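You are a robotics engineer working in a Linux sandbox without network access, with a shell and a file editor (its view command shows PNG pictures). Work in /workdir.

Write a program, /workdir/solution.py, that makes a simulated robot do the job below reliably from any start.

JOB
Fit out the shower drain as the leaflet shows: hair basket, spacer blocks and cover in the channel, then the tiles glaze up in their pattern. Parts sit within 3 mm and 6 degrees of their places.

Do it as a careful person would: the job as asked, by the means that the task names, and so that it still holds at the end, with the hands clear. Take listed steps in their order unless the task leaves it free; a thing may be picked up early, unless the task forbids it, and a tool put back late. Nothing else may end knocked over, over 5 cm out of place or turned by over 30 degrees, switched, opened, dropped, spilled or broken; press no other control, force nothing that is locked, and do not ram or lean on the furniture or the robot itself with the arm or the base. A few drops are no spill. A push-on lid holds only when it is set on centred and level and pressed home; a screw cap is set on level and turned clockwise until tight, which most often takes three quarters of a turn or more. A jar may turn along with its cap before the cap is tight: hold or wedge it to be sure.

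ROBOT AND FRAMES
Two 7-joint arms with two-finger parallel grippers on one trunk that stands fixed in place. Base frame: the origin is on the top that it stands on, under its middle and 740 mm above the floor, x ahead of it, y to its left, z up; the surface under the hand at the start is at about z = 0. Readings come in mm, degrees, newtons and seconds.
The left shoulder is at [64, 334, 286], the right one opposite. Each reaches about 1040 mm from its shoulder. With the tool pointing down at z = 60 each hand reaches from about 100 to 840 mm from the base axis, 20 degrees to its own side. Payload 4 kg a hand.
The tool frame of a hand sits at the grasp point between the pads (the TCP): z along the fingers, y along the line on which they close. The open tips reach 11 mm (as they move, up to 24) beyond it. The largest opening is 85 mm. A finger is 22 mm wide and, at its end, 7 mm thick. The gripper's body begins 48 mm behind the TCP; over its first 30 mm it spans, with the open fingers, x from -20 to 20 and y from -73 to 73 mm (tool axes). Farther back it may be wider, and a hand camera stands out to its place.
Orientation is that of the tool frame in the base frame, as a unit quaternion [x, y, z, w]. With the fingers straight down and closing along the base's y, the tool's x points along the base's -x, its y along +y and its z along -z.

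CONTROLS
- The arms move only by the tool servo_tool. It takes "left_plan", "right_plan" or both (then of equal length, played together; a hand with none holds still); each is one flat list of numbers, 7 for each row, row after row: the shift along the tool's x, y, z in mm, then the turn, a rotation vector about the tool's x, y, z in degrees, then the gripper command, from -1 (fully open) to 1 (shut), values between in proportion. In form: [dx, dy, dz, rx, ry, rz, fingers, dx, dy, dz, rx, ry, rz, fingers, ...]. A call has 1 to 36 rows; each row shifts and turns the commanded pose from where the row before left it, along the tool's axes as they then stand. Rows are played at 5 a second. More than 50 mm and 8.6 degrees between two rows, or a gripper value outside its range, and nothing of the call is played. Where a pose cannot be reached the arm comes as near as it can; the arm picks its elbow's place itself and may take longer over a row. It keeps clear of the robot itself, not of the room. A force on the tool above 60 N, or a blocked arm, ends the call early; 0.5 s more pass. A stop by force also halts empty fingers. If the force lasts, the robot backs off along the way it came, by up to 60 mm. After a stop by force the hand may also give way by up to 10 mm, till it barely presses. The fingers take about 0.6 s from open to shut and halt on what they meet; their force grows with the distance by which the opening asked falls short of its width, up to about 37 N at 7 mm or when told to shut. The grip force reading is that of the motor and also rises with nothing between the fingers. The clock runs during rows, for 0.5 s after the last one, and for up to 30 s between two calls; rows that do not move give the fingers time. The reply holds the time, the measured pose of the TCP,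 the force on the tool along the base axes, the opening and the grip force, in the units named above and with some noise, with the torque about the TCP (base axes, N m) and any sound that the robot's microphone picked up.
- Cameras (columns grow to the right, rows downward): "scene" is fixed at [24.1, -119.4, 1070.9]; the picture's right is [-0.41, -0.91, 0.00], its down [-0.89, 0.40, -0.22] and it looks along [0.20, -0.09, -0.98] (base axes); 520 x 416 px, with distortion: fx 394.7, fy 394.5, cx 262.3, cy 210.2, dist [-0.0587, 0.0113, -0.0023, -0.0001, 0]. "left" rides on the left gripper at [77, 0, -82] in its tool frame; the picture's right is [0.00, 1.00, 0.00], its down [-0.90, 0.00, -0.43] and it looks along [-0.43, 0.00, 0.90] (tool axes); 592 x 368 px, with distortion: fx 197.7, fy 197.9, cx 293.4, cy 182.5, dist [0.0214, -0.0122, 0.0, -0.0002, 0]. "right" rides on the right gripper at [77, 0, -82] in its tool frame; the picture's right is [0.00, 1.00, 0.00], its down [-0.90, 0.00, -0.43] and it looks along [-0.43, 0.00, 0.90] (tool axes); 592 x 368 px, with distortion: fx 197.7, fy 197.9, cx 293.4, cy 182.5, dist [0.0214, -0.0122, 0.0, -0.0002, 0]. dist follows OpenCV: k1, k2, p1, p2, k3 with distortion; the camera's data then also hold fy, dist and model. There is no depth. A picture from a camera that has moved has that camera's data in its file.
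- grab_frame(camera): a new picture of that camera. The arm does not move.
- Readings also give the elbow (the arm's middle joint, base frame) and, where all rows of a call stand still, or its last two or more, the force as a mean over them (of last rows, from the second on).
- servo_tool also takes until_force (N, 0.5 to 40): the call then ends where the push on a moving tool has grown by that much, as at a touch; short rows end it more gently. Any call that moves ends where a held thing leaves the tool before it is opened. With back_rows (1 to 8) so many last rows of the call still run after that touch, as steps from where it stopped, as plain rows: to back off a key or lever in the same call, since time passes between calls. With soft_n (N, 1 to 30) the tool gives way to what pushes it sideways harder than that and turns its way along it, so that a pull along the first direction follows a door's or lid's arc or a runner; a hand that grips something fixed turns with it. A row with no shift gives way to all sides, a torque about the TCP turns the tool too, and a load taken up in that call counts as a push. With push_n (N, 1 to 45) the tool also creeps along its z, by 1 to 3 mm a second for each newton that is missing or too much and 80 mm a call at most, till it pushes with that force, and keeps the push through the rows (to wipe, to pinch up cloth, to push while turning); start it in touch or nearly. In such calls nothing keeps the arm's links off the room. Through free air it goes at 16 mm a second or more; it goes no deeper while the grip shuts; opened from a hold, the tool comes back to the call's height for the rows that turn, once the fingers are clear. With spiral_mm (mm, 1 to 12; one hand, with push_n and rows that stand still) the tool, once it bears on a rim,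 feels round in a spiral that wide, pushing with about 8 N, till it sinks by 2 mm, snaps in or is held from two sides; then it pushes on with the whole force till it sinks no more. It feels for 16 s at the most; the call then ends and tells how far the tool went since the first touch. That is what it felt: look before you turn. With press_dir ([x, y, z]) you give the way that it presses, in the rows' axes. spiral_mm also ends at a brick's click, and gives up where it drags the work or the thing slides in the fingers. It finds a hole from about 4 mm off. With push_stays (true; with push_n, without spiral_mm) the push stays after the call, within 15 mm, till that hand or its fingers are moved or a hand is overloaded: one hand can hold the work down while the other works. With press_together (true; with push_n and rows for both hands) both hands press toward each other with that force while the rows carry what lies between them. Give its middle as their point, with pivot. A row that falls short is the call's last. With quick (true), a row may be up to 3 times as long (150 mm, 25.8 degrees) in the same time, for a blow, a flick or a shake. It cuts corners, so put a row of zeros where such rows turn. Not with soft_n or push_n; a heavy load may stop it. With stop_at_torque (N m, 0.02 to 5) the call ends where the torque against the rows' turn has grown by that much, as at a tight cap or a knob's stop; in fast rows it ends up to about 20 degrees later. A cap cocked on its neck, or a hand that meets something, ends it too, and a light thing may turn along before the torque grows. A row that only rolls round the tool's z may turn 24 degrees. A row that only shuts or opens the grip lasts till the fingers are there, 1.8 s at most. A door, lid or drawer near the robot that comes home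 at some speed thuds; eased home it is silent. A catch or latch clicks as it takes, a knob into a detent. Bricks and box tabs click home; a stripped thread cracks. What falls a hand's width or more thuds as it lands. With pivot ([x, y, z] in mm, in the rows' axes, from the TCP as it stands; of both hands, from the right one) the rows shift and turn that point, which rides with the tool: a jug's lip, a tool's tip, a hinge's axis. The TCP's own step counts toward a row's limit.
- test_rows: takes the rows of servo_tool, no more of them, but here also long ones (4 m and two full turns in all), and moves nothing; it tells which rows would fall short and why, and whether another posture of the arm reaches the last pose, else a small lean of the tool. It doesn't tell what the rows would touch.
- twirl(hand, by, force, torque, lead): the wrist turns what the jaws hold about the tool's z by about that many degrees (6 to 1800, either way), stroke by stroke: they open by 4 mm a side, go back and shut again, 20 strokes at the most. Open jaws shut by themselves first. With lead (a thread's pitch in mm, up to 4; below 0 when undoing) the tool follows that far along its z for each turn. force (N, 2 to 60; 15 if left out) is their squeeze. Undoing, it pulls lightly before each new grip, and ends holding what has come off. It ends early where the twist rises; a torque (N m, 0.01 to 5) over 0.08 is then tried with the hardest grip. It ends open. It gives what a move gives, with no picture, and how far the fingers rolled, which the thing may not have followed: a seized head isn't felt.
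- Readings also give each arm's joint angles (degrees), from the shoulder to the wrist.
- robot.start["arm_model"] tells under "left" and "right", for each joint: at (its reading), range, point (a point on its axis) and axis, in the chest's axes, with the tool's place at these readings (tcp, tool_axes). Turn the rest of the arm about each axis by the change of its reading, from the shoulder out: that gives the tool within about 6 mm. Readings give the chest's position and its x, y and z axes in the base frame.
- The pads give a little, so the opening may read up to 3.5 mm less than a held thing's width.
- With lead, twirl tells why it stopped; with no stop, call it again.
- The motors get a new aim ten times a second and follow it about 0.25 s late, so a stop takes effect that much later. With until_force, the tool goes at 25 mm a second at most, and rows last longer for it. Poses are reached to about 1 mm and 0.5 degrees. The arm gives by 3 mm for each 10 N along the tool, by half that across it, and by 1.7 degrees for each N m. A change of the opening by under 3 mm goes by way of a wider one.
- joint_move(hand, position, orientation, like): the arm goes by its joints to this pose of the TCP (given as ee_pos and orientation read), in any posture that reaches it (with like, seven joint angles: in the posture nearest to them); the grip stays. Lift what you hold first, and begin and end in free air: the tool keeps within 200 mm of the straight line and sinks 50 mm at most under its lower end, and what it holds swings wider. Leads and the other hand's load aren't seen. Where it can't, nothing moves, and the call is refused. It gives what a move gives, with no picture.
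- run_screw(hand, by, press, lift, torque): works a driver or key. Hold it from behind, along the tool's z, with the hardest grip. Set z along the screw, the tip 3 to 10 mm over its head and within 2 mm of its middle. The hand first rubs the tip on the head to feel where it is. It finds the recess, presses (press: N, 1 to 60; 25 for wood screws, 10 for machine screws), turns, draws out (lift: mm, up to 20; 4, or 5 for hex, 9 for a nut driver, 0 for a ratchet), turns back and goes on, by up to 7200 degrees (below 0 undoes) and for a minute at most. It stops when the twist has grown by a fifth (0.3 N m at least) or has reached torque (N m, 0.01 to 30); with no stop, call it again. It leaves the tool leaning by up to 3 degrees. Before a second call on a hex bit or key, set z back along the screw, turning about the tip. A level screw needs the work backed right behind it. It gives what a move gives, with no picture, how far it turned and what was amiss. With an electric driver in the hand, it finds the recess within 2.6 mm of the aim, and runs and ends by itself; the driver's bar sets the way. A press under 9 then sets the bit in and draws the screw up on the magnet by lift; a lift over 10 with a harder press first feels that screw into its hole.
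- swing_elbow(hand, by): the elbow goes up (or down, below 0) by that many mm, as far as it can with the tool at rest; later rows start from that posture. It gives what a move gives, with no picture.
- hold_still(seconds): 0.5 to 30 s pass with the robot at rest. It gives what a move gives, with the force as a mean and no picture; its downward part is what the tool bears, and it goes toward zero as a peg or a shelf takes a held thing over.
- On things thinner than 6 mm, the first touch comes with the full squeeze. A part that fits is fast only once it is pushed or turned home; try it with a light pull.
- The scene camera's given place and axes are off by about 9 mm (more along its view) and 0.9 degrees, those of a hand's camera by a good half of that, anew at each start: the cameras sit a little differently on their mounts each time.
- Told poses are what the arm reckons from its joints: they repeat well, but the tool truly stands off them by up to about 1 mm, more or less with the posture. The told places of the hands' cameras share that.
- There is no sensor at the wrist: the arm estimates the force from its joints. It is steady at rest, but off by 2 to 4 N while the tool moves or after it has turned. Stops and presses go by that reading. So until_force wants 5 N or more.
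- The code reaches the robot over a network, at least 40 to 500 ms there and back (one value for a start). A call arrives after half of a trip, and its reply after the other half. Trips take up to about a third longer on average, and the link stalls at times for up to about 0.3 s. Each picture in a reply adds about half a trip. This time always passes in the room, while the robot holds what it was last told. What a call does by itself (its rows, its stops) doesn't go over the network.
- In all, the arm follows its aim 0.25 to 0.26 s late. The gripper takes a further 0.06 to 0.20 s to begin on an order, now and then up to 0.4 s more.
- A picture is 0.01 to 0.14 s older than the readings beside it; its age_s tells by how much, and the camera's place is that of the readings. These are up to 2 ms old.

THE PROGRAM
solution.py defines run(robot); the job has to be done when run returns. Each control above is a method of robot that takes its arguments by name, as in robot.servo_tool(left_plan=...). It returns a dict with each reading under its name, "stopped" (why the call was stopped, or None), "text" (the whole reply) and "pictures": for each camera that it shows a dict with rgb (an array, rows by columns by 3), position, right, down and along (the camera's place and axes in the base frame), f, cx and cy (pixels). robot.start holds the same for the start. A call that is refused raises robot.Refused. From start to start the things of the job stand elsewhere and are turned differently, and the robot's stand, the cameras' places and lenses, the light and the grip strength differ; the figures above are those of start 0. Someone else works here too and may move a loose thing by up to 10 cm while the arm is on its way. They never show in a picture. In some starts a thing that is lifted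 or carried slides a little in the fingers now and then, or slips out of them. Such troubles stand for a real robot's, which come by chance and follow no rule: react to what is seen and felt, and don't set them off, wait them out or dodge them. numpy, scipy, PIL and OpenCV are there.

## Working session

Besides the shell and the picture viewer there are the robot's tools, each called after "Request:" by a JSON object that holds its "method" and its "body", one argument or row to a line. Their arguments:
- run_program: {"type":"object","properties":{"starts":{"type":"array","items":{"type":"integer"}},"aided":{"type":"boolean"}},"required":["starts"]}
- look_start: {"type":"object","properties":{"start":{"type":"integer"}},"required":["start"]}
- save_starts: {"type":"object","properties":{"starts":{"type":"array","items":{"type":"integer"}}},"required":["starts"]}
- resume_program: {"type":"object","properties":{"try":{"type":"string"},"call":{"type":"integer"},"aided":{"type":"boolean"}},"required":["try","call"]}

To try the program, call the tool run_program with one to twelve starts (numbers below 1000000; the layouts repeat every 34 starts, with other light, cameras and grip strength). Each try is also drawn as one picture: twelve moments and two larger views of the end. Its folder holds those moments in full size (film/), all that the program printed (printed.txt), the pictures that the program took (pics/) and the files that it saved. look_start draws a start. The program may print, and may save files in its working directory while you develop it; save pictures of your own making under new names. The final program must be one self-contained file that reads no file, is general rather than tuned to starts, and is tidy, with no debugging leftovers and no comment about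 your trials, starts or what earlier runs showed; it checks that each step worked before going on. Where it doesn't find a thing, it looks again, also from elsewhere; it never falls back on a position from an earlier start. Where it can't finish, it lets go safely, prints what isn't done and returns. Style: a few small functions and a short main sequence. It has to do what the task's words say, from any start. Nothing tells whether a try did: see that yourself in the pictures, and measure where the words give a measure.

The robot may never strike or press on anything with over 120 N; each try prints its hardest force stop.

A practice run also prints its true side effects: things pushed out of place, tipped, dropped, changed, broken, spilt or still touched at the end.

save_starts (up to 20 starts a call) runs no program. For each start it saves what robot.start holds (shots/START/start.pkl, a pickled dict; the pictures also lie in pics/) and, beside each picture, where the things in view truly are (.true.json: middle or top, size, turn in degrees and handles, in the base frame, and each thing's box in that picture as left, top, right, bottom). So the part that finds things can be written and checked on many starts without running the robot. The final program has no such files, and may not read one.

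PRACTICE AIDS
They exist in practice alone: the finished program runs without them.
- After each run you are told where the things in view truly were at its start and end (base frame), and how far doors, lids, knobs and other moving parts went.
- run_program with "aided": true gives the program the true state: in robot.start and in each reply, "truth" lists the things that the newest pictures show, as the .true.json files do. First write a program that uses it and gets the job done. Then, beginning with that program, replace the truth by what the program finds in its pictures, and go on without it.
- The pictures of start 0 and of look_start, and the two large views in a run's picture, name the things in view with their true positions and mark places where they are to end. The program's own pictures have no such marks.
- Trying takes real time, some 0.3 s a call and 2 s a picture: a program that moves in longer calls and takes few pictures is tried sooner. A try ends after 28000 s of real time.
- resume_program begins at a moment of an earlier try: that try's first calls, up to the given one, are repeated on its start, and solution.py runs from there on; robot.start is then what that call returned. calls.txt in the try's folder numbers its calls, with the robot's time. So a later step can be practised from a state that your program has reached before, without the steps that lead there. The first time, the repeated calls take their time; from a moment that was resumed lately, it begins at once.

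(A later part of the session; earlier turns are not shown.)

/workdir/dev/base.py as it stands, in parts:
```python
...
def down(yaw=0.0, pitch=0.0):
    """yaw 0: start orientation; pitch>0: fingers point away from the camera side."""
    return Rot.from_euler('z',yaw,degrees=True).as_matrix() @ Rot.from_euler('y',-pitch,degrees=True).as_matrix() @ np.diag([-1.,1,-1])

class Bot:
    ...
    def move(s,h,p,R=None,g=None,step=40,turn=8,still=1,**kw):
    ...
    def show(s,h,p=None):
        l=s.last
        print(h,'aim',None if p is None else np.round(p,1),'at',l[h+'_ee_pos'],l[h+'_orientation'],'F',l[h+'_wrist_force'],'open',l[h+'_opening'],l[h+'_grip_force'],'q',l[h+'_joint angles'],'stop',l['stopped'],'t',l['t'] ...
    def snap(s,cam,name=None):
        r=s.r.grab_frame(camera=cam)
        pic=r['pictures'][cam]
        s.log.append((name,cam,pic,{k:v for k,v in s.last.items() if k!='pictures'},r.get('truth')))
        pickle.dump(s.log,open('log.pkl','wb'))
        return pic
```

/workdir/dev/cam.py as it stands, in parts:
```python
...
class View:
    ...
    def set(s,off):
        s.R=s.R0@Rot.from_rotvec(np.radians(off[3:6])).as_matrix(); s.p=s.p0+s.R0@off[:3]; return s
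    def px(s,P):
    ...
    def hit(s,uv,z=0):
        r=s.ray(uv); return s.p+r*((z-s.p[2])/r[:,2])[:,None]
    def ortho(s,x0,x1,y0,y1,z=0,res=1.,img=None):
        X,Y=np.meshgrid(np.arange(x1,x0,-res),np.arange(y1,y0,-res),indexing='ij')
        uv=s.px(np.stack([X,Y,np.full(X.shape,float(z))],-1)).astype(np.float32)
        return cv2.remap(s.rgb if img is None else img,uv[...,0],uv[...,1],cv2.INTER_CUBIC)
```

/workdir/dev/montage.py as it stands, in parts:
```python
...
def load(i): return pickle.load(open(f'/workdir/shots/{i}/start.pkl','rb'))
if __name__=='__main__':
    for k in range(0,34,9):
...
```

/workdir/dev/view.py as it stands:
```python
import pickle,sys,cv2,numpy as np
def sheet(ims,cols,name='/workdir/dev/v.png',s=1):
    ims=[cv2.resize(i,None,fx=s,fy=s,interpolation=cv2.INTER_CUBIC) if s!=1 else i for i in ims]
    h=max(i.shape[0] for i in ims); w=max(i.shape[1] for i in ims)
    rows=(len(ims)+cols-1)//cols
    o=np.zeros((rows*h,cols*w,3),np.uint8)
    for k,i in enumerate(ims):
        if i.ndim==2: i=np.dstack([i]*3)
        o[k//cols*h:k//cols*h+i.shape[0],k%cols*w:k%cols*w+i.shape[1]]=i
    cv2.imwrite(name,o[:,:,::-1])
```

```bash
cd /workdir; grep -E "aim|stop|allow" runs/005_start3/printed.txt | cut -c1-230 | head -48; cat > dev/ba2.py <<'E'
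import sys; sys.path.insert(0,'/workdir/dev')
from cam import *; from view import sheet
L=pickle.load(open('/workdir/runs/004_start3/log.pkl','rb'))[8:]+pickle.load(open('/workdir/runs/005_start3/log.pkl','rb'))
V=[View(l[2]) for l in L if l[1]=='right' and l[0] not in('grip',)]
x0,x1,y0,y1=0,400,-400,300
sift=cv2.SIFT_create(contrastThreshold=0.01)
F=[]
for v in V:
    o=v.ortho(x0,x1,y0,y1); g=cv2.cvtColor(o,cv2.COLOR_RGB2GRAY)
    k,d=sift.detectAndCompute(g,cv2.erode((g>40).astype(np.uint8),np.ones((9,9))))
    P=np.array([[x1-q.pt[1],y1-q.pt[0],0] for q in k]); F.append((P,v.px(P),d))
M=[]
for i in range(len(V)):
    for j in range(i):
        m=cv2.BFMatcher(crossCheck=True).match(F[i][2],F[j][2])
        m=[q for q in m if q.distance<200 and np.linalg.norm(F[i][0][q.queryIdx]-F[j][0][q.trainIdx])<20]
        if len(m)>5: M.append((i,j,F[i][1][[q.queryIdx for q in m]],F[j][1][[q.trainIdx for q in m]]))
print(len(M),sum(len(m[2]) for m in M))
def res(x):
    for v in V: v.set(x)
    return np.concatenate([(V[j].px(V[i].hit(a))-b).ravel() for i,j,a,b in M])
r=least_squares(res,np.zeros(6),loss='cauchy',f_scale=1.0)
print(r.x,np.median(abs(r.fun)))
np.save('/workdir/dev/off3.npy',r.x)
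L=pickle.load(open('/workdir/runs/005_start3/log.pkl','rb'))
sheet([l[2]['rgb'][::-1,::-1] for l in L[:11]]+[L[-2][2]['rgb'][::-1,::-1]],3)
E
python3 dev/ba2.py
```

```text
left aim [380 330 380] at [379.6, 330.7, 379.8] [-0.001, 1.0, 0.0, 0.001] F [0.3, -1.6, 1.4] open 85.3 0.1 q [103.9, -24.8, 73.9, 94.0, 23.9, 92.9, 149.7] stop None t 1.3 []
right aim [ 280 -100  200] at [279.8, -100.5, 200.1] [0.002, 0.996, 0.001, -0.087] F [0.3, 0.0, 0.1] open 85.3 0.0 q [35.8, 14.6, -4.8, 112.2, -6.1, 60.9, 142.5] stop None t 2.9 []
right aim [260 -60 160] at [260.5, -60.0, 160.0] [-0.5, 0.861, -0.044, -0.078] F [-1.4, -1.5, -2.4] open 85.3 0.1 q [38.4, 23.9, -21.1, 109.5, 10.0, 58.8, 175.7] stop None t 5.7 []
right aim [220 -60 130] at [219.9, -59.6, 129.3] [-0.703, 0.706, -0.062, -0.061] F [-1.0, -3.2, -3.7] open 85.3 0.1 q [29.9, 30.4, -46.6, 116.6, 29.9, 55.8, 175.4] stop None t 7.7 []
right aim [ 260 -170  160] at [260.0, -169.9, 159.8] [0.709, -0.705, 0.001, -0.003] F [-1.9, -3.7, -3.3] open 85.3 0.0 q [-24.2, 37.8, -91.9, 130.6, 45.4, 59.9, 175.4] stop None t 9.8 []
right aim [ 280 -170  130] at [280.0, -169.9, 130.3] [0.906, -0.424, -0.004, 0.001] F [-3.3, -3.1, -1.6] open 85.3 0.0 q [-3.3, 89.4, -126.5, 130.8, 63.4, 115.8, 175.6] stop None t 12.2 []
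right aim [ 200 -100  150] at [237.7, -135.2, 139.9] [0.952, -0.305, 0.002, 0.001] F [-1.5, -4.8, -3.3] open 85.3 0.1 q [9.9, 88.6, -129.2, 131.6, 60.5, 117.4, 175.2] stop None t 13.8 []
right aim [ 280 -170  130] at [280.2, -170.0, 129.6] [0.706, -0.702, -0.063, -0.061] F [-1.7, -2.4, -2.1] open 85.3 0.1 q [-17.5, 83.3, -121.9, 135.8, 67.1, 97.9, 147.1] stop None t 16.4 []
right aim [ 280 -100  160] at [280.1, -99.7, 160.3] [-0.174, 0.985, 0.001, 0.003] F [0.0, -0.3, -0.9] open 85.3 0.0 q [-5.1, 63.0, -103.2, 120.9, 60.7, 86.7, 81.8] stop None t 19.4 []
right aim [ 290 -150  150] at [290.0, -150.3, 149.7] [0.342, 0.94, -0.001, -0.003] F [1.3, 1.6, 1.3] open 85.3 0.0 q [-17.6, 53.0, -95.7, 125.6, 55.7, 73.3, 35.3] stop None t 22.2 []
right aim [230 -20 150] at [230.2, -19.6, 149.6] [0.5, 0.866, 0.0, 0.003] F [1.5, 1.7, 2.1] open 85.3 0.1 q [11.7, 46.5, -81.1, 115.6, 51.7, 66.7, 4.5] stop None t 24.2 []
right aim [200  40 120] at [199.9, 39.9, 119.7] [0.174, 0.985, -0.001, 0.0] F [1.2, 1.2, 0.9] open 85.3 0.0 q [24.0, 57.5, -81.9, 110.1, 60.8, 72.9, 32.8] stop None t 26.6 []
right aim [220  90 120] at [219.8, 89.9, 119.9] [-0.001, 1.0, -0.003, -0.002] F [0.3, 0.2, 1.1] open 85.3 0.1 q [27.8, 63.3, -83.1, 99.7, 64.0, 79.6, 56.6] stop None t 28.4 []
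right aim [220  90 120] at [220.4, 89.8, 120.5] [0.0, 1.0, 0.003, 0.001] F [0.1, 0.0, 0.8] open 85.3 0.1 q [27.5, 62.9, -83.2, 100.4, 64.5, 79.0, 56.1] stop None t 30.3 []
right aim [220  90 120] at [220.5, 89.7, 119.5] [0.0, 1.0, 0.003, 0.001] F [0.8, 0.1, 0.7] open 68.3 0.2 q [27.5, 63.0, -83.1, 100.5, 64.5, 78.9, 56.1] stop None t 32.5 []
right aim [220  90 120] at [219.2, 90.6, 120.4] [0.0, 1.0, -0.002, -0.003] F [1.2, 0.4, -0.8] open 55.1 0.0 q [27.9, 63.2, -83.0, 99.6, 63.9, 79.5, 56.6] stop None t 34.7 []
right aim [220  90 120] at [220.5, 90.0, 120.4] [0.0, 1.0, -0.001, 0.002] F [0.1, 1.0, -0.5] open 47.2 0.1 q [27.9, 62.9, -82.9, 100.0, 64.2, 79.4, 56.3] stop None t 37.0 []
right aim [220  90 120] at [219.7, 89.7, 120.0] [0.0, 1.0, -0.001, 0.002] F [0.7, 0.5, -0.1] open 38.3 0.2 q [27.9, 62.9, -82.8, 100.1, 64.2, 79.3, 56.2] stop None t 39.1 []
right aim [220  90 120] at [219.9, 90.0, 119.5] [0.0, 1.0, 0.003, -0.003] F [1.1, -0.4, 0.4] open 30.0 0.0 q [27.4, 63.1, -83.1, 100.2, 64.1, 78.9, 56.6] stop None t 41.6 []
right aim [220  90 120] at [219.6, 90.1, 119.4] [0.0, 1.0, -0.001, 0.002] F [0.0, 0.9, -0.6] open 21.3 0.1 q [28.0, 62.9, -82.7, 100.0, 64.2, 79.2, 56.2] stop None t 43.8 []
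right aim [220  90 120] at [219.8, 90.2, 120.3] [0.0, 1.0, -0.001, 0.002] F [0.8, 0.7, -1.2] open 13.2 0.0 q [28.0, 62.8, -82.8, 100.0, 64.1, 79.3, 56.3] stop None t 46.0 []
right aim [220  90 120] at [220.8, 90.4, 120.3] [0.0, 1.0, -0.002, -0.003] F [0.8, 0.4, -0.5] open 0.0 32.8 q [27.7, 63.1, -82.9, 99.5, 63.8, 79.4, 56.9] stop None t 48.2 []
right aim [190  90  40] at [189.8, 90.0, 40.0] [0.0, 1.0, 0.003, 0.001] F [0.2, -0.5, -0.3] open 0.0 32.3 q [32.3, 69.1, -76.2, 106.0, 73.0, 71.6, 46.9] stop None t 50.0 []
right aim [190  90  40] at [189.8, 90.0, 40.0] [0.0, 1.0, 0.003, 0.0] F [0.5, -0.6, -0.4] open 0.0 33.0 q [32.3, 69.1, -76.3, 106.0, 73.0, 71.6, 46.9] stop None t 51.8 []
right aim [190  90   5] at [190.0, 89.8, 23.8] [0.0, 1.0, -0.003, 0.001] F [0.0, 1.2, 0.0] open 0.0 32.2 q [33.0, 70.3, -74.4, 105.9, 74.2, 70.6, 46.6] stop stopped in row 11 (right hand): the force on the tool changed by as much 
right joints allow a turn about the tool's z of: [330.0, -130.0]
stopped in row 11 (right hand): the force on the tool changed by as much as was asked; the commanded pose now lies on the row's line, as far along as the tool got
right aim None at [190.1, 90.0, 23.8] [0.0, 1.0, -0.002, 0.001] F [0.0, 1.6, -0.2] open 0.0 32.2 q [33.0, 70.3, -74.4, 105.9, 74.3, 70.6, 46.5] stop None t 56.0 []
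right aim [190  90  40] at [189.6, 90.2, 39.4] [0.0, 1.0, -0.002, -0.003] F [0.0, 1.0, 0.7] open 20.8 0.0 q [32.5, 68.9, -75.7, 105.4, 72.1, 71.5, 47.9] stop None t 57.9 []
right aim [190  90   5] at [190.0, 90.2, 24.2] [0.0, 1.0, -0.001, -0.002] F [0.3, -1.0, 0.1] open 20.8 0.1 q [32.9, 70.0, -74.0, 105.9, 73.8, 69.9, 47.0] stop stopped in row 11 (right hand): the force on the tool changed by as muc
right joints allow a turn about the tool's z of: [330.0, -130.0]
stopped in row 11 (right hand): the force on the tool changed by as much as was asked; the commanded pose now lies on the row's line, as far along as the tool got
right aim None at [189.9, 90.2, 24.2] [0.0, 1.0, -0.001, -0.002] F [0.0, -0.6, -0.6] open 20.8 0.0 q [32.9, 70.0, -74.0, 105.9, 73.8, 69.9, 47.0] stop None t 62.0 []
right aim [190  90  40] at [189.4, 89.8, 39.7] [0.0, 1.0, 0.0, 0.003] F [-0.2, -0.9, -0.6] open 42.9 0.1 q [32.8, 68.2, -75.0, 105.9, 72.2, 70.8, 47.3] stop None t 63.9 []
right aim [190  90   5] at [189.6, 89.9, 21.9] [0.0, 1.0, 0.0, 0.002] F [-0.3, 0.6, 0.6] open 42.9 0.1 q [33.3, 69.5, -73.1, 106.2, 74.0, 69.1, 46.5] stop stopped in row 12 (right hand): the force on the tool changed by as much as
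right joints allow a turn about the tool's z of: [330.0, -130.0]
stopped in row 12 (right hand): the force on the tool changed by as much as was asked; the commanded pose now lies on the row's line, as far along as the tool got
right aim None at [189.8, 90.1, 21.9] [0.0, 1.0, 0.0, 0.003] F [0.1, 1.1, 0.4] open 42.9 0.2 q [33.3, 69.5, -73.1, 106.2, 74.0, 69.1, 46.5] stop None t 68.3 []
right aim [190  90  40] at [190.1, 89.6, 39.9] [0.0, 1.0, 0.004, -0.003] F [0.3, 0.7, 0.4] open 55.9 0.2 q [32.2, 67.9, -74.8, 106.0, 71.8, 69.7, 47.9] stop None t 70.2 []
right aim [190  90   5] at [190.3, 89.9, 19.9] [0.0, 1.0, -0.001, -0.002] F [-0.7, -0.2, 1.1] open 55.9 0.0 q [33.2, 69.5, -72.5, 106.1, 73.6, 68.4, 47.1] stop stopped in row 13 (right hand): the force on the tool changed by as mu
right joints allow a turn about the tool's z of: [330.0, -130.0]
stopped in row 13 (right hand): the force on the tool changed by as much as was asked; the commanded pose now lies on the row's line, as far along as the tool got
right aim None at [190.3, 89.9, 19.9] [0.0, 1.0, -0.001, -0.002] F [-0.6, -0.2, 1.1] open 55.9 0.1 q [33.2, 69.5, -72.5, 106.1, 73.6, 68.4, 47.2] stop None t 74.7 []
right aim [190  90 140] at [189.8, 89.7, 139.6] [-0.001, 1.0, 0.001, -0.001] F [-0.2, -0.1, -0.9] open 0.0 30.6 q [30.3, 59.0, -82.6, 100.7, 60.2, 78.1, 54.2] stop None t 76.4 []
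right aim [ 200 -115  140] at [199.0, -115.0, 140.5] [-0.705, 0.71, -0.002, 0.003] F [-1.4, -3.0, -2.3] open 0.0 30.5 q [6.3, 69.0, -111.4, 132.7, 60.7, 90.8, 126.5] stop None t 79.7 []
right aim [ 200 -115  100] at [199.3, -115.6, 100.1] [0.708, -0.706, 0.0, 0.001] F [-1.9, -3.6, -3.0] open 0.0 30.4 q [7.6, 74.0, -106.1, 135.9, 67.3, 89.2, 124.5] stop None t 81.2 []
right aim [ 200 -115   40] at [199.5, -115.3, 69.9] [0.708, -0.706, 0.0, 0.001] F [-0.2, 0.7, 0.6] open 0.0 31.0 q [8.6, 77.2, -101.2, 138.0, 73.1, 87.8, 122.6] stop stopped in row 18 (right hand): the force on the tool changed by
right aim None at [199.7, -115.2, 69.9] [0.708, -0.706, 0.0, 0.001] F [0.2, 0.6, 0.4] open 0.0 30.5 q [8.6, 77.2, -101.2, 137.9, 73.1, 87.8, 122.6] stop None t 86.7 []
215 7675
[  1.86923356   1.363426   -13.0539764   -0.1198651   -0.36977741
   0.17709085] 0.45631283970170955
```

View /workdir/dev/v.png

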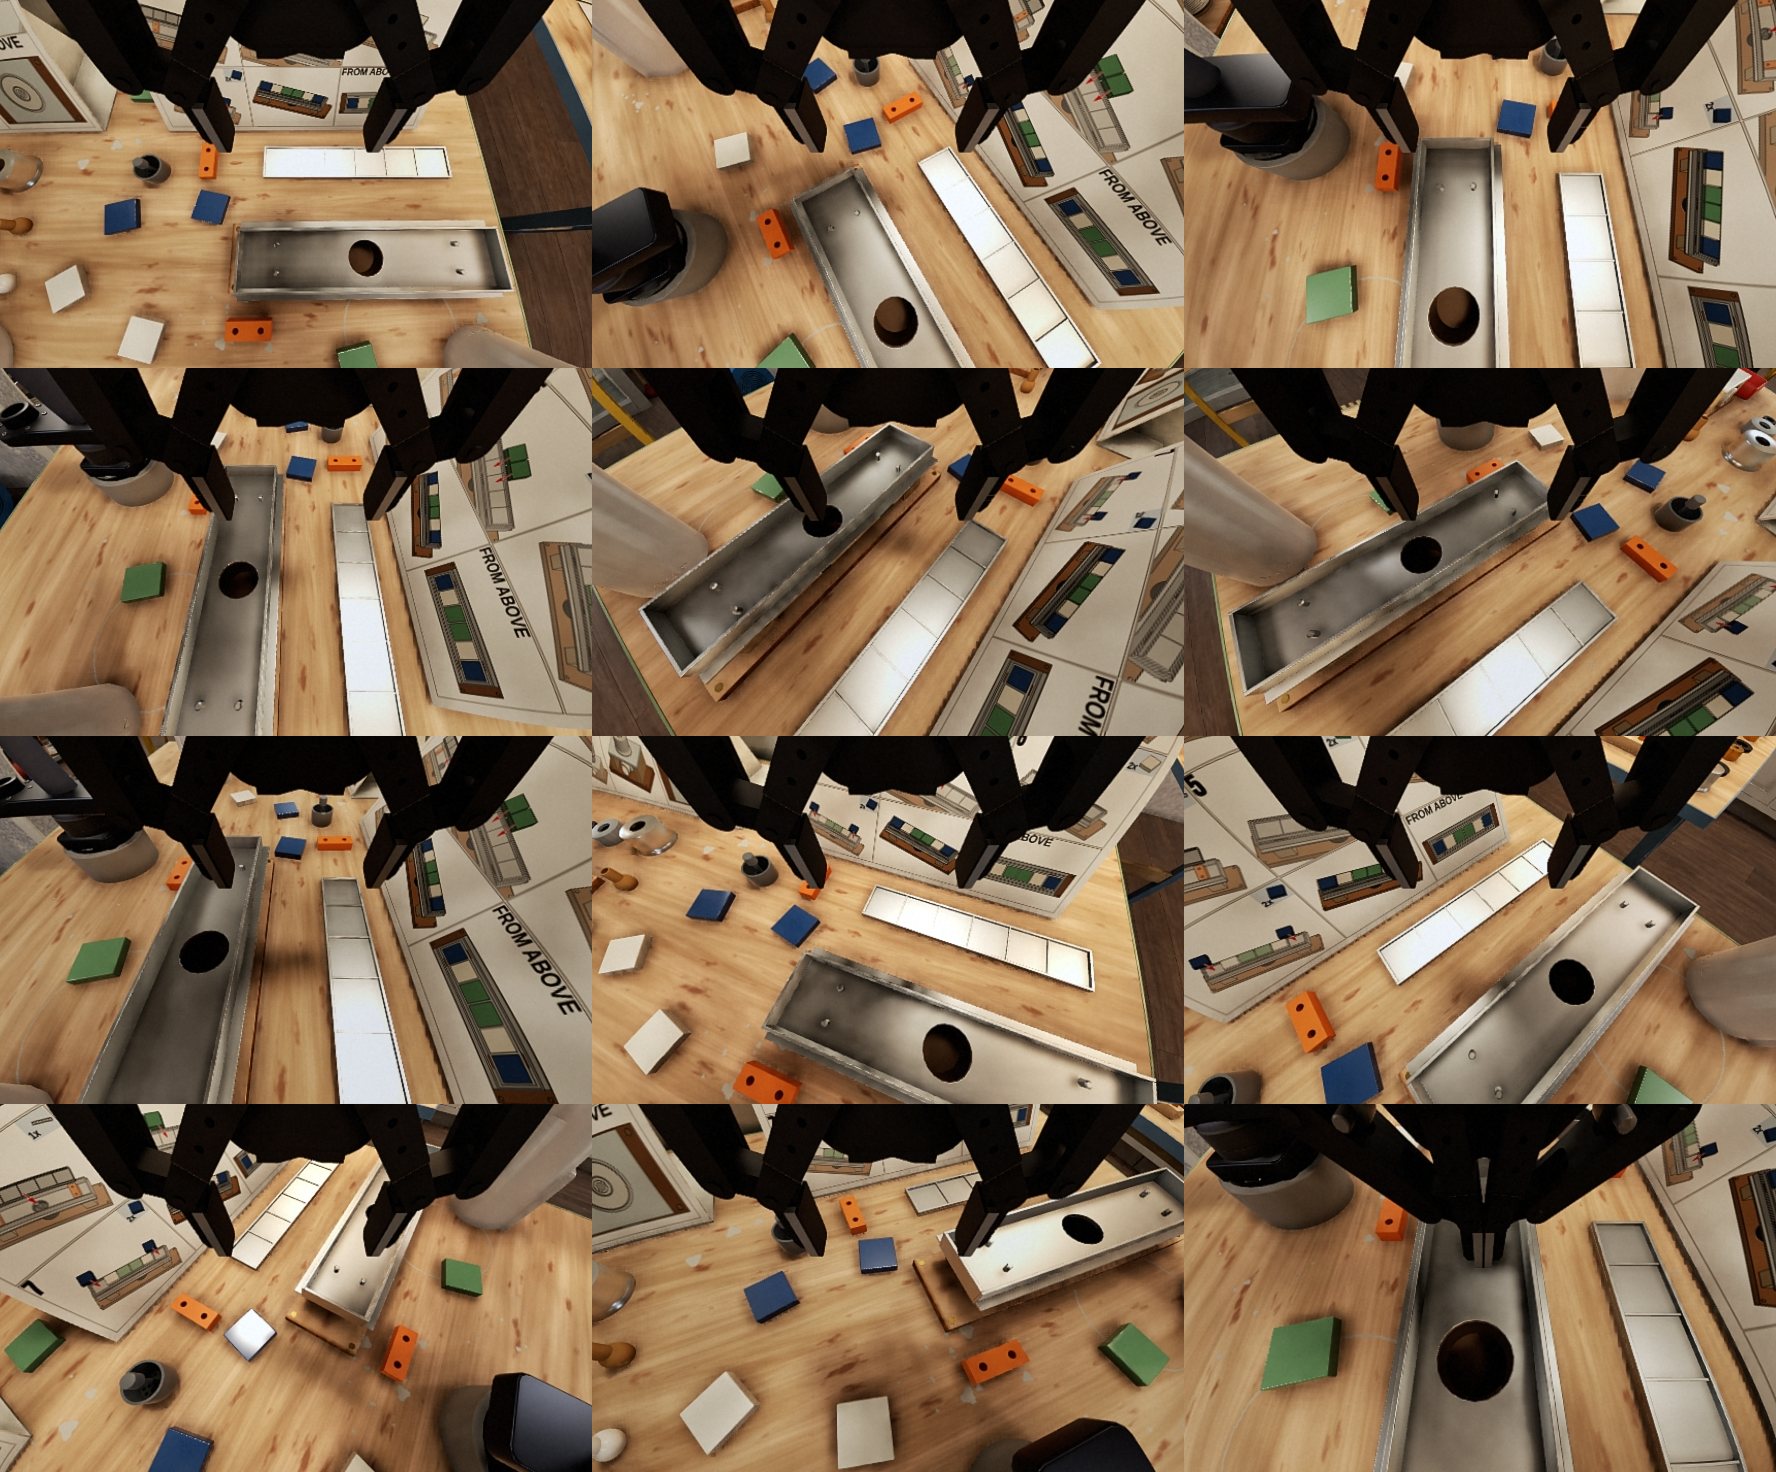

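```bash
cd /workdir; cat >> dev/ba2.py <<'E'
K0=V[0].K.copy(); d0=V[0].d.copy()
def res2(x):
    for v in V:
        v.K=K0.copy(); v.K[0,0]*=1+x[6]; v.K[1,1]*=1+x[6]; v.K[0,2]+=x[7]; v.K[1,2]+=x[8]; v.d=d0+[x[9],x[10],0,0,0]; v.set(x[:6])
    return np.concatenate([(V[j].px(V[i].hit(a))-b).ravel() for i,j,a,b in M])
r2=least_squares(res2,np.r_[r.x,0,0,0,0,0],loss='cauchy',f_scale=1.0,x_scale=[1,1,1,.1,.1,.1,.01,1,1,.01,.01])
print(np.round(r2.x,4),np.median(abs(r2.fun)),r.cost,r2.cost)
def res3(x):
    for v in V: v.K=K0; v.d=d0; v.set(x[:6])
    return np.concatenate([(V[j].px(V[i].hit(a,x[6]))-b).ravel() for i,j,a,b in M])
r3=least_squares(res3,np.r_[r.x,0],loss='cauchy',f_scale=1.0)
print(np.round(r3.x,4),np.median(abs(r3.fun)),r3.cost)
for k,v in enumerate(V):
    v.set(r.x)
pickle.dump([v.pic for v in V],open('/workdir/dev/views3.pkl','wb'))
E
python3 dev/ba2.py; cat > dev/meas.py <<'E'
import sys; sys.path.insert(0,'/workdir/dev')
from cam import *; from view import sheet
off=np.load('/workdir/dev/off3.npy')
V=[View(p,off) for p in pickle.load(open('/workdir/dev/views3.pkl','rb'))]
print(len(V))
ims=[]
for z in (46,70):
    O=[v.ortho(130,270,-360,40,z,0.25).astype(np.float32) for v in V]
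    G=[]
    for o in O:
        g=np.log(o.mean(2)+10); m=np.hypot(cv2.Sobel(g,5,1,0),cv2.Sobel(g,5,0,1)); G.append(np.minimum(m,0.5)*cv2.erode((o.mean(2)>0).astype(np.uint8),np.ones((9,9))))
    g=np.mean(G,0); ims.append((255*g/g.max()).astype(np.uint8))
sheet(ims,1)
E
python3 dev/meas.py
```

```text
215 7675
[  1.86923356   1.363426   -13.0539764   -0.1198651   -0.36977741
   0.17709085] 0.45631283970170955
[ 1.29300e+00  1.18320e+00 -1.34389e+01 -7.83000e-02 -3.99100e-01
  1.79800e-01  1.90000e-03 -5.84900e-01 -2.95900e-01 -4.00000e-04
  1.00000e-04] 0.44682431179748505 6013.406428554431 5974.751480817644
[  1.8384   1.8449 -13.8142  -0.0934  -0.3627   0.1543   0.8909] 0.4503514345569215 5983.236228920619
22
```

View /workdir/dev/v.png

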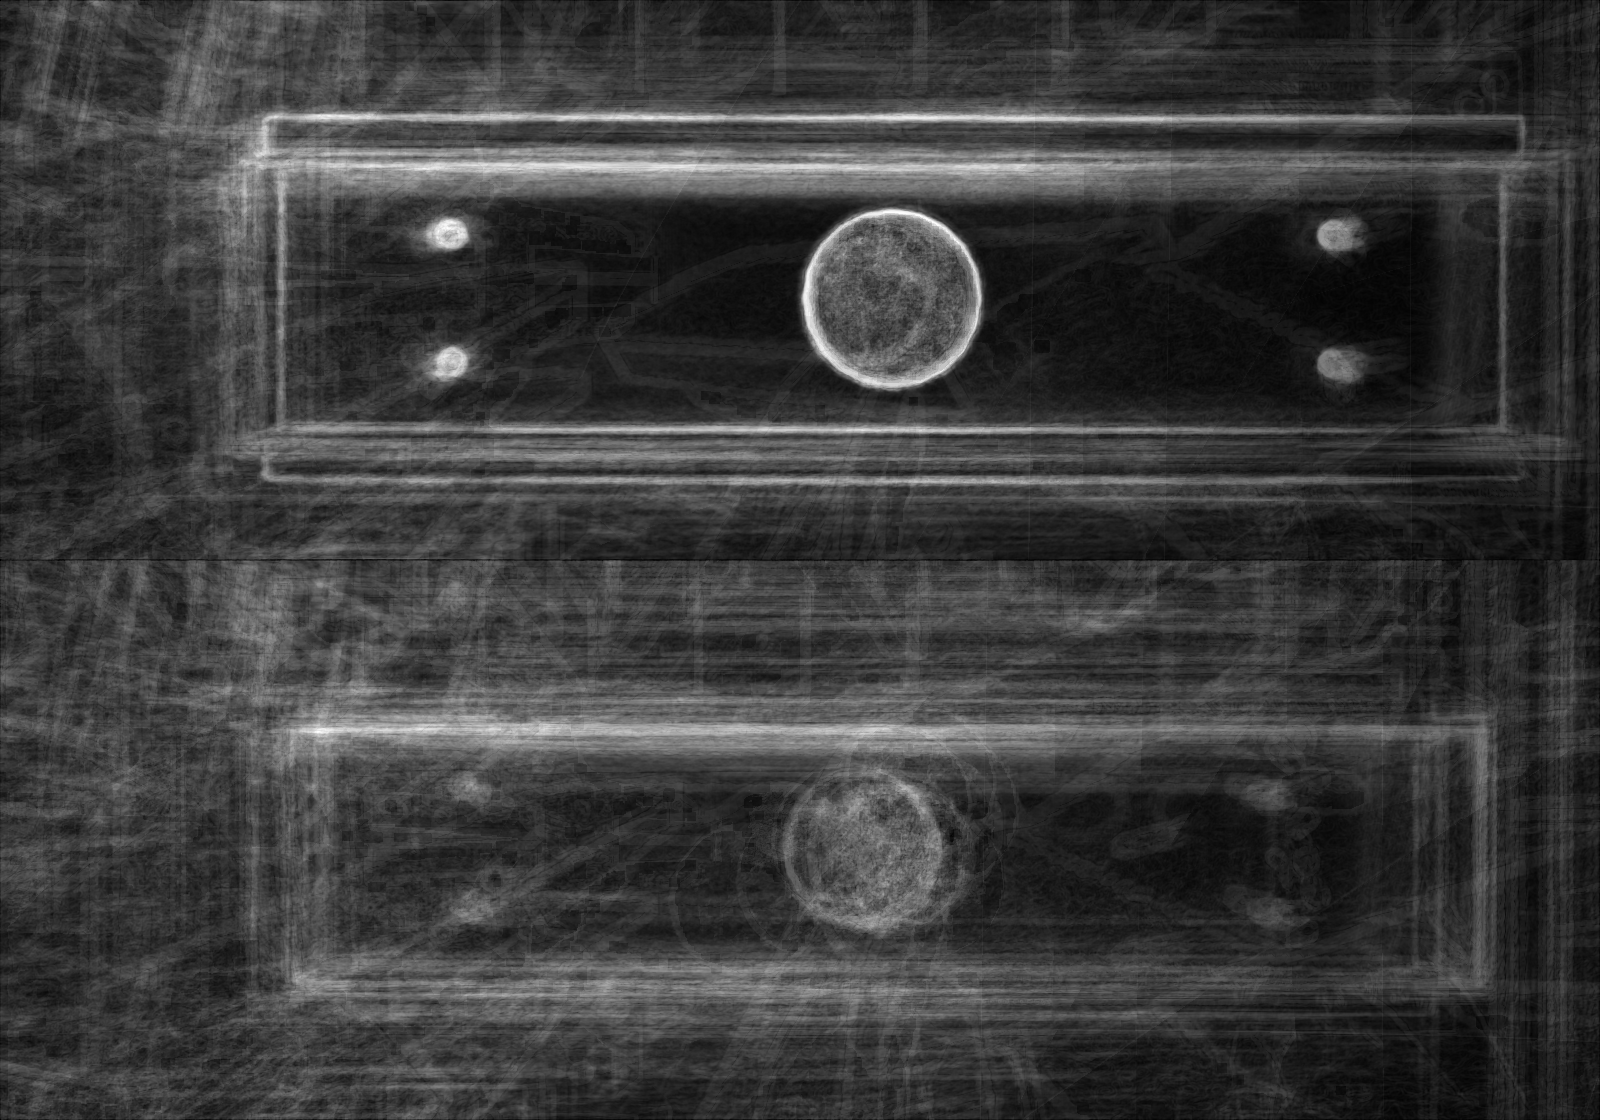

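```bash
cd /workdir; cat > dev/meas2.py <<'E'
import sys; sys.path.insert(0,'/workdir/dev')
from cam import *; from view import sheet
off=np.load('/workdir/dev/off3.npy')
V=[View(p,off) for p in pickle.load(open('/workdir/dev/views3.pkl','rb'))]
def section(V,c,yaw,axis,lat,zs,along):
    u=np.array([np.cos(np.radians(yaw)),np.sin(np.radians(yaw)),0]); w=np.array([-u[1],u[0],0])
    if axis==1: u,w=w,u
    Z,Lt,A=np.meshgrid(zs,lat,along,indexing='ij')
    P=np.r_[c,0]+A[...,None]*u+Lt[...,None]*w+Z[...,None]*np.array([0,0,1.])
    S=np.zeros(Z.shape[:2]); N=np.zeros(Z.shape[:2])
    for v in V:
        g=np.log(v.rgb.astype(np.float32).mean(2)+25); gx=cv2.Sobel(g,5,1,0,ksize=1); gy=cv2.Sobel(g,5,0,1,ksize=1)
        uv=v.px(P).astype(np.float32); t=v.px(P+u)-uv; t/=np.linalg.norm(t,axis=-1,keepdims=True)+1e-9
        sh=uv.shape[:3]; m=uv.reshape(sh[0],-1,2)
        a=cv2.remap(gx,m[...,0],m[...,1],cv2.INTER_CUBIC).reshape(sh); b=cv2.remap(gy,m[...,0],m[...,1],cv2.INTER_CUBIC).reshape(sh)
        ok=(uv[...,0]>0)&(uv[...,0]<591)&(uv[...,1]>0)&(uv[...,1]<230)
        S+=(np.minimum(abs(a*t[...,1]-b*t[...,0]),0.35)*ok).sum(-1); N+=ok.sum(-1)
    g=S/(N+5); im=(255*g/g.max()).astype(np.uint8); im=cv2.cvtColor(im,cv2.COLOR_GRAY2RGB)
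    for z in range(int(zs[-1])+1,int(zs[0])+1):
        if z%5==0:
            r=int(round((z-zs[0])/(zs[1]-zs[0]))); im[r,::8]=(255,0,0); cv2.putText(im,str(z),(0,r),0,.35,(255,255,0))
    for l in range(int(lat[0])+1,int(lat[-1])):
        if l%5==0:
            r=int(round((l-lat[0])/(lat[1]-lat[0]))); im[::8,r]=(0,255,0); cv2.putText(im,str(l),(r,10),0,.3,(255,255,0))
    return im
if __name__=='__main__':
    c=[195.5,-183]
    a=section(V,c,-90.15,0,np.arange(-50,50,.125),np.arange(76,38,-.125),np.r_[-140:-30:8,30:140:8])
    b=np.hstack([section(V,c,-90.15,1,np.arange(l,l+50,.125),np.arange(76,38,-.125),np.r_[-28:28:4]) for l in(-170,120)])
    Vc=V[:4]+V[9:]
    c=[338,-194]
    d=section(Vc,c,-91,0,np.arange(-50,50,.125),np.arange(16,-4,-.125),np.r_[-140:140:8])
    e=np.hstack([section(Vc,c,-91,1,np.arange(l,l+200,.125),np.arange(16,-4,-.125),np.r_[-20:20:4]) for l in(-160,)])
    f=np.hstack([section(Vc,c,-91,1,np.arange(l,l+200,.125),np.arange(16,-4,-.125),np.r_[-20:20:4]) for l in(-40,)])
    cv2.imwrite('/workdir/dev/v.png',np.vstack([np.hstack([a,b]),np.hstack([d,d*0]),e,f])[:,:,::-1])
E
python3 dev/meas2.py
```

```text
(no output)
```

View /workdir/dev/v.png

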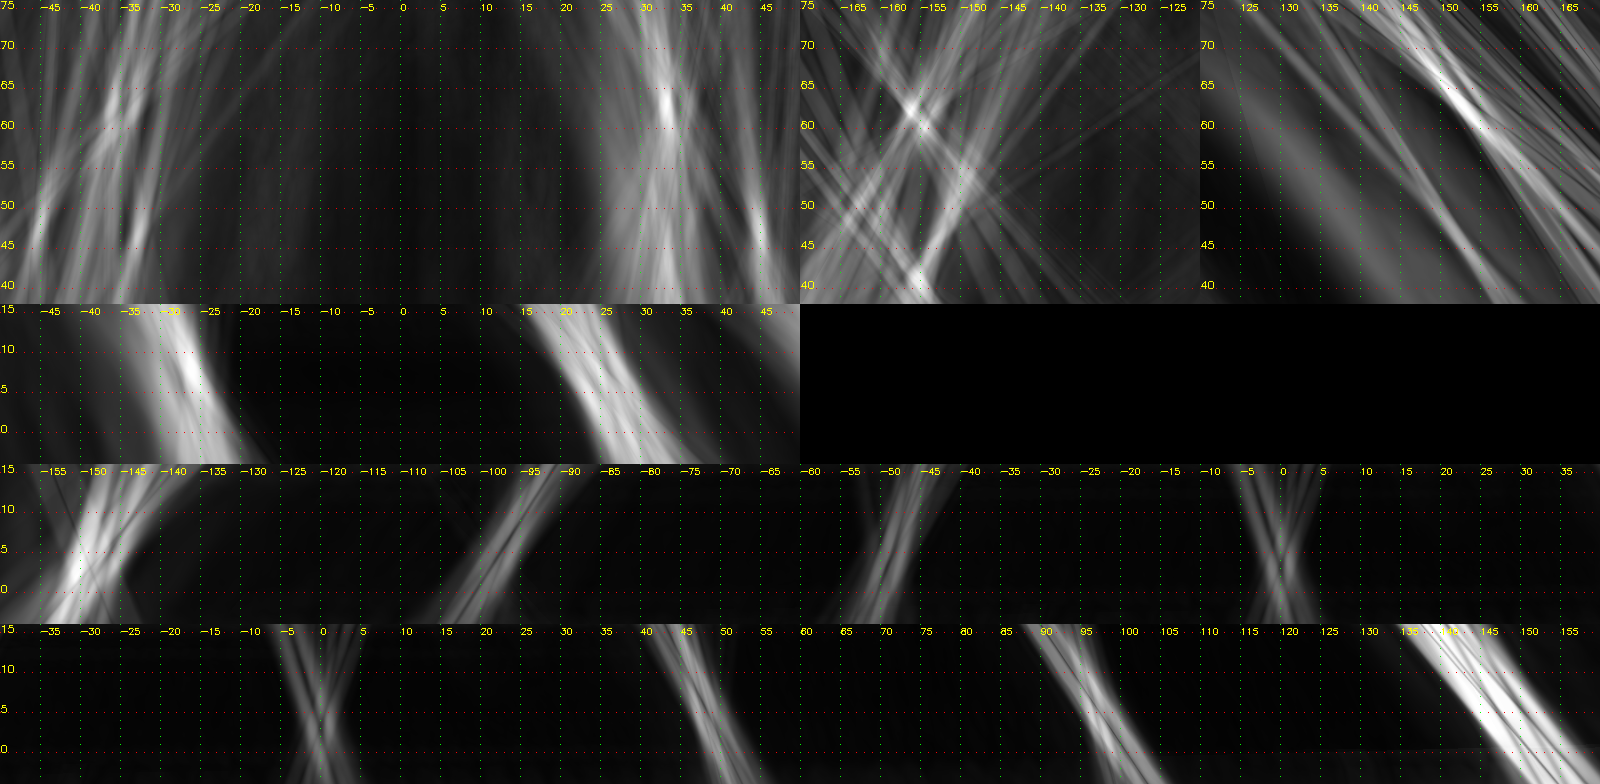

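```bash
cd /workdir
cat dev/base.py > solution.py; cat >> solution.py <<'E'

def jm(b,h,p,R,like=None):
    kw={} if like is None else dict(like=like)
    b.last=b.r.joint_move(hand=h,position=[float(x) for x in p],orientation=[float(x) for x in Rot.from_matrix(R).as_quat()],**kw); b.show(h,p)
def run(robot):
    b=Bot(robot)
    jm(b,'right',[300,-150,300],down(0))
    jm(b,'left',[280,230,200],down(0))
    jm(b,'right',[290,-30,300],down(90,50)); b.snap('right','other')
    jm(b,'right',[280,20,230],down(90,50)); b.snap('right','other')
    b.move('left',[280,230,200],down(-90)); b.snap('right','other')
    b.move('left',[280,230,200],down(-90),g=-0.35,still=5); b.snap('right','other')
    b.move('left',[280,230,200],down(-90),g=0.2,still=5); b.snap('right','other')
    jm(b,'right',[290,-60,300],down(90,50)); b.snap('right','other')
    jm(b,'left',[380,330,380],down(0))
    jm(b,'right',[260,-150,250],down(150,20)); b.snap('right','post')
    jm(b,'right',[150,-150,200],down(120,20)); b.snap('right','post')
    jm(b,'right',[250,0,200],down(180,10)); b.snap('right','post')
    for p,y,t in (([325,124,70],0,0),([300,124,50],0,20),([325,100,60],90,15),([341,43,45],90,0),([341,43,45],0,0),([196,-72,95],90,0),([215,-72,85],-90,0),([200,-72,90],0,0),([196,-150,90],90,10)):
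        jm(b,'right',np.r_[p[:2],130],down(y,t)); b.move('right',p,down(y,t)); b.snap('right','close'); b.move('right',np.r_[p[:2],130],down(y,t))
    jm(b,'right',[300,-100,130],down(0,0))
    print('precision')
    for d in ([0,0,0],[0,0,0],[.3,0,0],[.3,0,0],[.3,0,0],[-.3,0,0],[-.3,0,0],[-.3,0,0],[0,.5,0],[0,.5,0],[0,-1,0],[0,0,10],[0,0,10],[0,0,-20],[0,0,0]):
        b.last=robot.servo_tool(right_plan=d+[0,0,0,-1]); print(d,b.last['right_ee_pos'],b.last['right_orientation'],b.last['right_wrist_force'],b.last['t'])
    for k in range(3):
        b.last=robot.hold_still(seconds=0.5); print(b.last['right_ee_pos'],b.last['right_orientation'])
E
```

```text
(no output)
```

Request:
{"method": "run_program", "body": {
  "starts": [3]
}}

```text
start 3: the program ran to its end; ended at 149 s after 76 calls; force stops 0; side effects: none; picture: runs/006_start3/film.png
truly, at the start (base frame, mm): hair basket middle [325.0, 124.0, 23.0], turned 60.0 degrees; spacer block middle [107.0, -35.0, 7.0], turned -180.0 degrees; spacer block middle [341.0, 43.0, 7.0], turned 91.0 degrees; drain cover middle [338.0, -194.0, 4.0], turned -91.0 degrees; blue mosaic tile middle [254.0, 162.0, 6.0], turned -77.0 degrees; white mosaic tile middle [98.0, 100.0, 6.0], turned 78.0 degrees; green mosaic tile middle [479.0, 169.0, 6.0], turned 178.0 degrees; green mosaic tile middle [64.0, -174.0, 6.0], turned 12.0 degrees; white mosaic tile middle [157.0, 216.0, 6.0], turned 121.0 degrees; blue mosaic tile middle [266.0, 32.0, 6.0], turned -13.0 degrees; drain leaflet middle [494.0, -93.0, 133.0], turned -90.0 degrees; jet leaflet middle [494.0, 437.0, 133.0], turned -90.0 degrees; chrome trim ring middle [325.0, 347.0, 17.0], turned -90.0 degrees; retainer nut middle [310.0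, 437.0, 11.0], turned -90.0 degrees; furred jet nozzle middle [240.0, 312.0, 18.0], turned -90.0 degrees; seat ring middle [310.0, 507.0, 5.0], turned -90.0 degrees
truly, at the end (base frame, mm): hair basket middle [325.0, 124.0, 23.0], turned 60.0 degrees; spacer block middle [107.0, -35.0, 7.0], turned -180.0 degrees; spacer block middle [341.0, 43.0, 7.0], turned 91.0 degrees; drain cover middle [338.0, -194.0, 4.0], turned -91.0 degrees; blue mosaic tile middle [254.0, 162.0, 6.0], turned -77.0 degrees; white mosaic tile middle [98.0, 100.0, 6.0], turned 78.0 degrees; green mosaic tile middle [479.0, 169.0, 6.0], turned 178.0 degrees; green mosaic tile middle [64.0, -174.0, 6.0], turned 12.0 degrees; white mosaic tile middle [157.0, 216.0, 6.0], turned 121.0 degrees; blue mosaic tile middle [266.0, 32.0, 6.0], turned -13.0 degrees; drain leaflet middle [494.0, -93.0, 133.0], turned -90.0 degrees; jet leaflet middle [494.0, 437.0, 133.0], turned -90.0 degrees; chrome trim ring middle [325.0, 347.0, 17.0], turned -90.0 degrees; retainer nut middle [310.0, 437.0, 11.0], turned -90.0 degrees; furred jet nozzle middle [240.0, 312.0, 18.0], turned -90.0 degrees; seat ring middle [310.0, 507.0, 5.0], turned -90.0 degrees
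[200 -72  90] at [200.0, -72.7, 89.6] [-0.002, 1.0, -0.001, 0.0] F [0.3, -0.4, 0.3] open 85.3 0.0 q [32.0, 26.2, -38.0, 131.0, 31.2, 31.7, 85.9] stop None t 110.3 []
right aim [200 -72 130] at [199.7, -71.3, 130.4] [0.002, 1.0, 0.001, 0.002] F [0.8, -0.3, -2.5] open 85.3 0.1 q [25.5, 20.7, -45.0, 127.8, 23.6, 39.4, 92.6] stop None t 111.9 []
right aim [ 196 -150  130] at [195.9, -150.3, 129.5] [-0.704, 0.705, 0.061, 0.062] F [2.5, 2.4, 2.7] open 85.3 0.0 q [-75.6, -48.9, -68.8, 144.7, -57.4, 74.2, -47.5] stop None t 119.8 []
right aim [ 196 -150   90] at [196.9, -148.8, 121.2] [-0.704, 0.705, 0.061, 0.059] F [3.0, 2.1, 1.6] open 85.3 0.0 q [-73.2, -30.5, -86.2, 145.0, -55.8, 50.9, -61.1] stop None t 122.1 []
right aim [ 196 -150  130] at [196.3, -150.5, 130.1] [-0.704, 0.705, 0.061, 0.059] F [2.0, 2.9, 1.7] open 85.3 0.0 q [-70.1, -29.8, -82.6, 144.3, -53.0, 52.0, -63.5] stop None t 123.5 []
right aim [ 300 -100  130] at [300.4, -99.8, 129.5] [0.0, 1.0, -0.001, 0.002] F [1.0, -0.5, 0.2] open 85.3 0.1 q [-4.5, 40.0, -72.1, 120.9, 48.0, 55.9, 85.4] stop None t 131.9 []
precision
[0, 0, 0] [300.4, -100.0, 129.6] [0.0, 1.0, -0.001, 0.002] [0.9, -0.6, -0.1] 132.8
[0, 0, 0] [300.4, -100.0, 129.6] [0.0, 1.0, -0.001, 0.002] [0.9, -0.3, -0.2] 133.7
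[0.3, 0, 0] [300.4, -100.0, 129.6] [0.0, 1.0, -0.001, 0.002] [0.8, -0.1, -0.5] 134.6
[0.3, 0, 0] [299.2, -100.1, 129.6] [0.0, 1.0, -0.001, 0.002] [1.3, 0.9, -0.8] 135.5
[0.3, 0, 0] [299.2, -100.1, 129.6] [0.0, 1.0, -0.001, 0.002] [1.4, 0.9, -0.9] 136.4
[-0.3, 0, 0] [299.2, -100.1, 129.6] [0.0, 1.0, -0.001, 0.002] [1.2, 0.5, -0.6] 137.4
[-0.3, 0, 0] [299.2, -100.1, 129.6] [0.0, 1.0, -0.001, 0.002] [1.3, 0.2, -0.8] 138.4
[-0.3, 0, 0] [300.3, -100.0, 129.6] [0.001, 1.0, -0.001, 0.002] [1.1, 0.2, -0.5] 139.3
[0, 0.5, 0] [299.9, -100.0, 129.7] [0.0, 1.0, -0.001, 0.002] [1.3, 0.0, -0.1] 140.2
[0, 0.5, 0] [299.7, -98.8, 129.6] [0.0, 1.0, -0.001, 0.002] [1.0, 0.4, -0.2] 141.1
[0, -1, 0] [299.8, -100.0, 129.5] [0.0, 1.0, -0.001, 0.002] [2.0, 1.0, -0.2] 142.0
[0, 0, 10] [299.1, -100.1, 119.8] [0.0, 1.0, -0.002, 0.002] [1.2, -0.1, 0.7] 142.9
[0, 0, 10] [299.6, -99.6, 109.8] [0.001, 1.0, -0.002, 0.002] [0.4, 0.0, 0.7] 143.8
[0, 0, -20] [299.6, -100.6, 130.4] [0.0, 1.0, -0.001, 0.0] [1.1, 0.4, 0.0] 144.8
[0, 0, 0] [299.4, -100.6, 130.2] [0.0, 1.0, -0.001, -0.001] [0.6, 1.0, -0.1] 145.8
[299.4, -100.6, 130.2] [0.0, 1.0, -0.001, -0.001]
[299.4, -100.6, 130.2] [0.0, 1.0, -0.001, -0.001]
[299.4, -100.6, 130.2] [0.0, 1.0, -0.001, -0.001]
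```

```bash
cd /workdir; head -14 runs/006_start3/printed.txt | cut -c1-200; python3 - <<'E'
import sys; sys.path.insert(0,'/workdir/dev')
from view import *
L=pickle.load(open('/workdir/runs/006_start3/log.pkl','rb'))
sheet([l[2]['rgb'][::-1,::-1] for l in L[:9]],3)
sheet([l[2]['rgb'][::-1,::-1][110:290,190:410] for l in L[9:17]],4,'/workdir/dev/v2.png',s=2)
E
```

```text
right aim [ 300 -150  300] at [299.5, -149.9, 299.8] [0.0, 1.0, 0.001, 0.001] F [1.9, 0.7, 0.4] open 85.3 0.0 q [34.9, 0.1, -1.8, 107.9, 0.0, 71.9, 143.4] stop None t 1.8 []
left aim [280 230 200] at [279.7, 230.1, 200.1] [0.0, 1.0, 0.002, 0.003] F [1.4, -0.7, -0.5] open 85.3 0.1 q [120.6, -23.7, 76.5, 131.0, 27.9, 58.1, 119.1] stop None t 4.5 []
right aim [290 -30 300] at [289.8, -29.6, 300.0] [-0.641, 0.641, 0.298, 0.299] F [2.4, 0.4, 0.9] open 85.3 0.1 q [21.2, 0.0, 6.0, 131.3, -64.6, 54.7, -62.5] stop None t 15.7 []
right aim [280  20 230] at [280.1, 20.0, 230.0] [-0.64, 0.641, 0.3, 0.299] F [1.7, 1.5, 1.9] open 85.3 0.1 q [10.8, 12.8, -18.8, 136.8, -86.6, 38.6, -42.7] stop None t 18.0 []
left aim [280 230 200] at [279.9, 229.8, 199.9] [0.705, 0.709, -0.004, -0.001] F [0.8, -3.2, -2.2] open 85.3 0.1 q [144.5, -60.9, 58.8, 130.5, 48.0, 91.3, 165.9] stop None t 21.6 []
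left aim [280 230 200] at [279.8, 230.0, 199.9] [0.708, 0.706, 0.0, 0.001] F [1.8, -3.7, -2.0] open 57.2 0.1 q [144.6, -60.6, 58.6, 130.8, 48.2, 91.2, 165.9] stop None t 23.7 []
left aim [280 230 200] at [279.8, 229.9, 199.9] [0.708, 0.706, 0.003, -0.003] F [0.8, -3.3, -1.2] open 34.3 0.1 q [145.0, -60.3, 59.0, 130.5, 48.1, 91.4, 165.9] stop None t 25.9 []
right aim [290 -60 300] at [290.2, -60.4, 300.4] [-0.641, 0.641, 0.297, 0.3] F [1.8, 2.3, 2.2] open 85.3 0.0 q [-1.6, -0.5, -9.3, 131.8, -61.6, 59.7, -59.2] stop None t 28.4 []
left aim [380 330 380] at [379.9, 330.3, 380.6] [0.0, 1.0, -0.001, 0.0] F [0.4, 0.0, 0.3] open 34.3 0.1 q [109.5, -31.8, 69.7, 93.7, 29.8, 97.4, 141.1] stop None t 31.2 []
right aim [ 260 -150  250] at [259.5, -149.9, 250.1] [0.951, -0.257, -0.169, -0.044] F [3.0, 4.3, 2.2] open 85.3 0.0 q [31.9, 6.6, 9.6, 114.7, -17.7, 72.3, -45.2] stop None t 34.3 []
right aim [ 150 -150  200] at [150.2, -149.8, 199.7] [0.852, -0.494, -0.151, -0.088] F [2.1, 3.5, 3.1] open 85.3 0.0 q [13.5, -8.9, -14.8, 140.8, -28.8, 52.1, -69.5] stop None t 36.8 []
right aim [250   0 200] at [249.6, -0.1, 199.4] [0.996, -0.001, -0.088, 0.002] F [3.3, 3.9, 3.0] open 85.3 0.2 q [50.8, 21.0, -3.5, 102.9, -7.7, 62.5, -50.3] stop None t 39.6 []
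right aim [325 124 130] at [324.9, 123.8, 129.9] [0.002, 1.0, -0.003, 0.001] F [0.9, -0.4, 1.1] open 85.3 0.0 q [33.0, 49.6, -50.8, 83.3, 40.3, 66.6, 89.6] stop None t 47.8 []
right aim [325 124  70] at [324.7, 124.8, 69.6] [-0.003, 1.0, 0.002, 0.0] F [-0.3, 0.5, 0.2] open 85.3 0.0 q [33.9, 54.0, -47.6, 86.9, 44.1, 59.0, 87.2] stop None t 49.1 []
```

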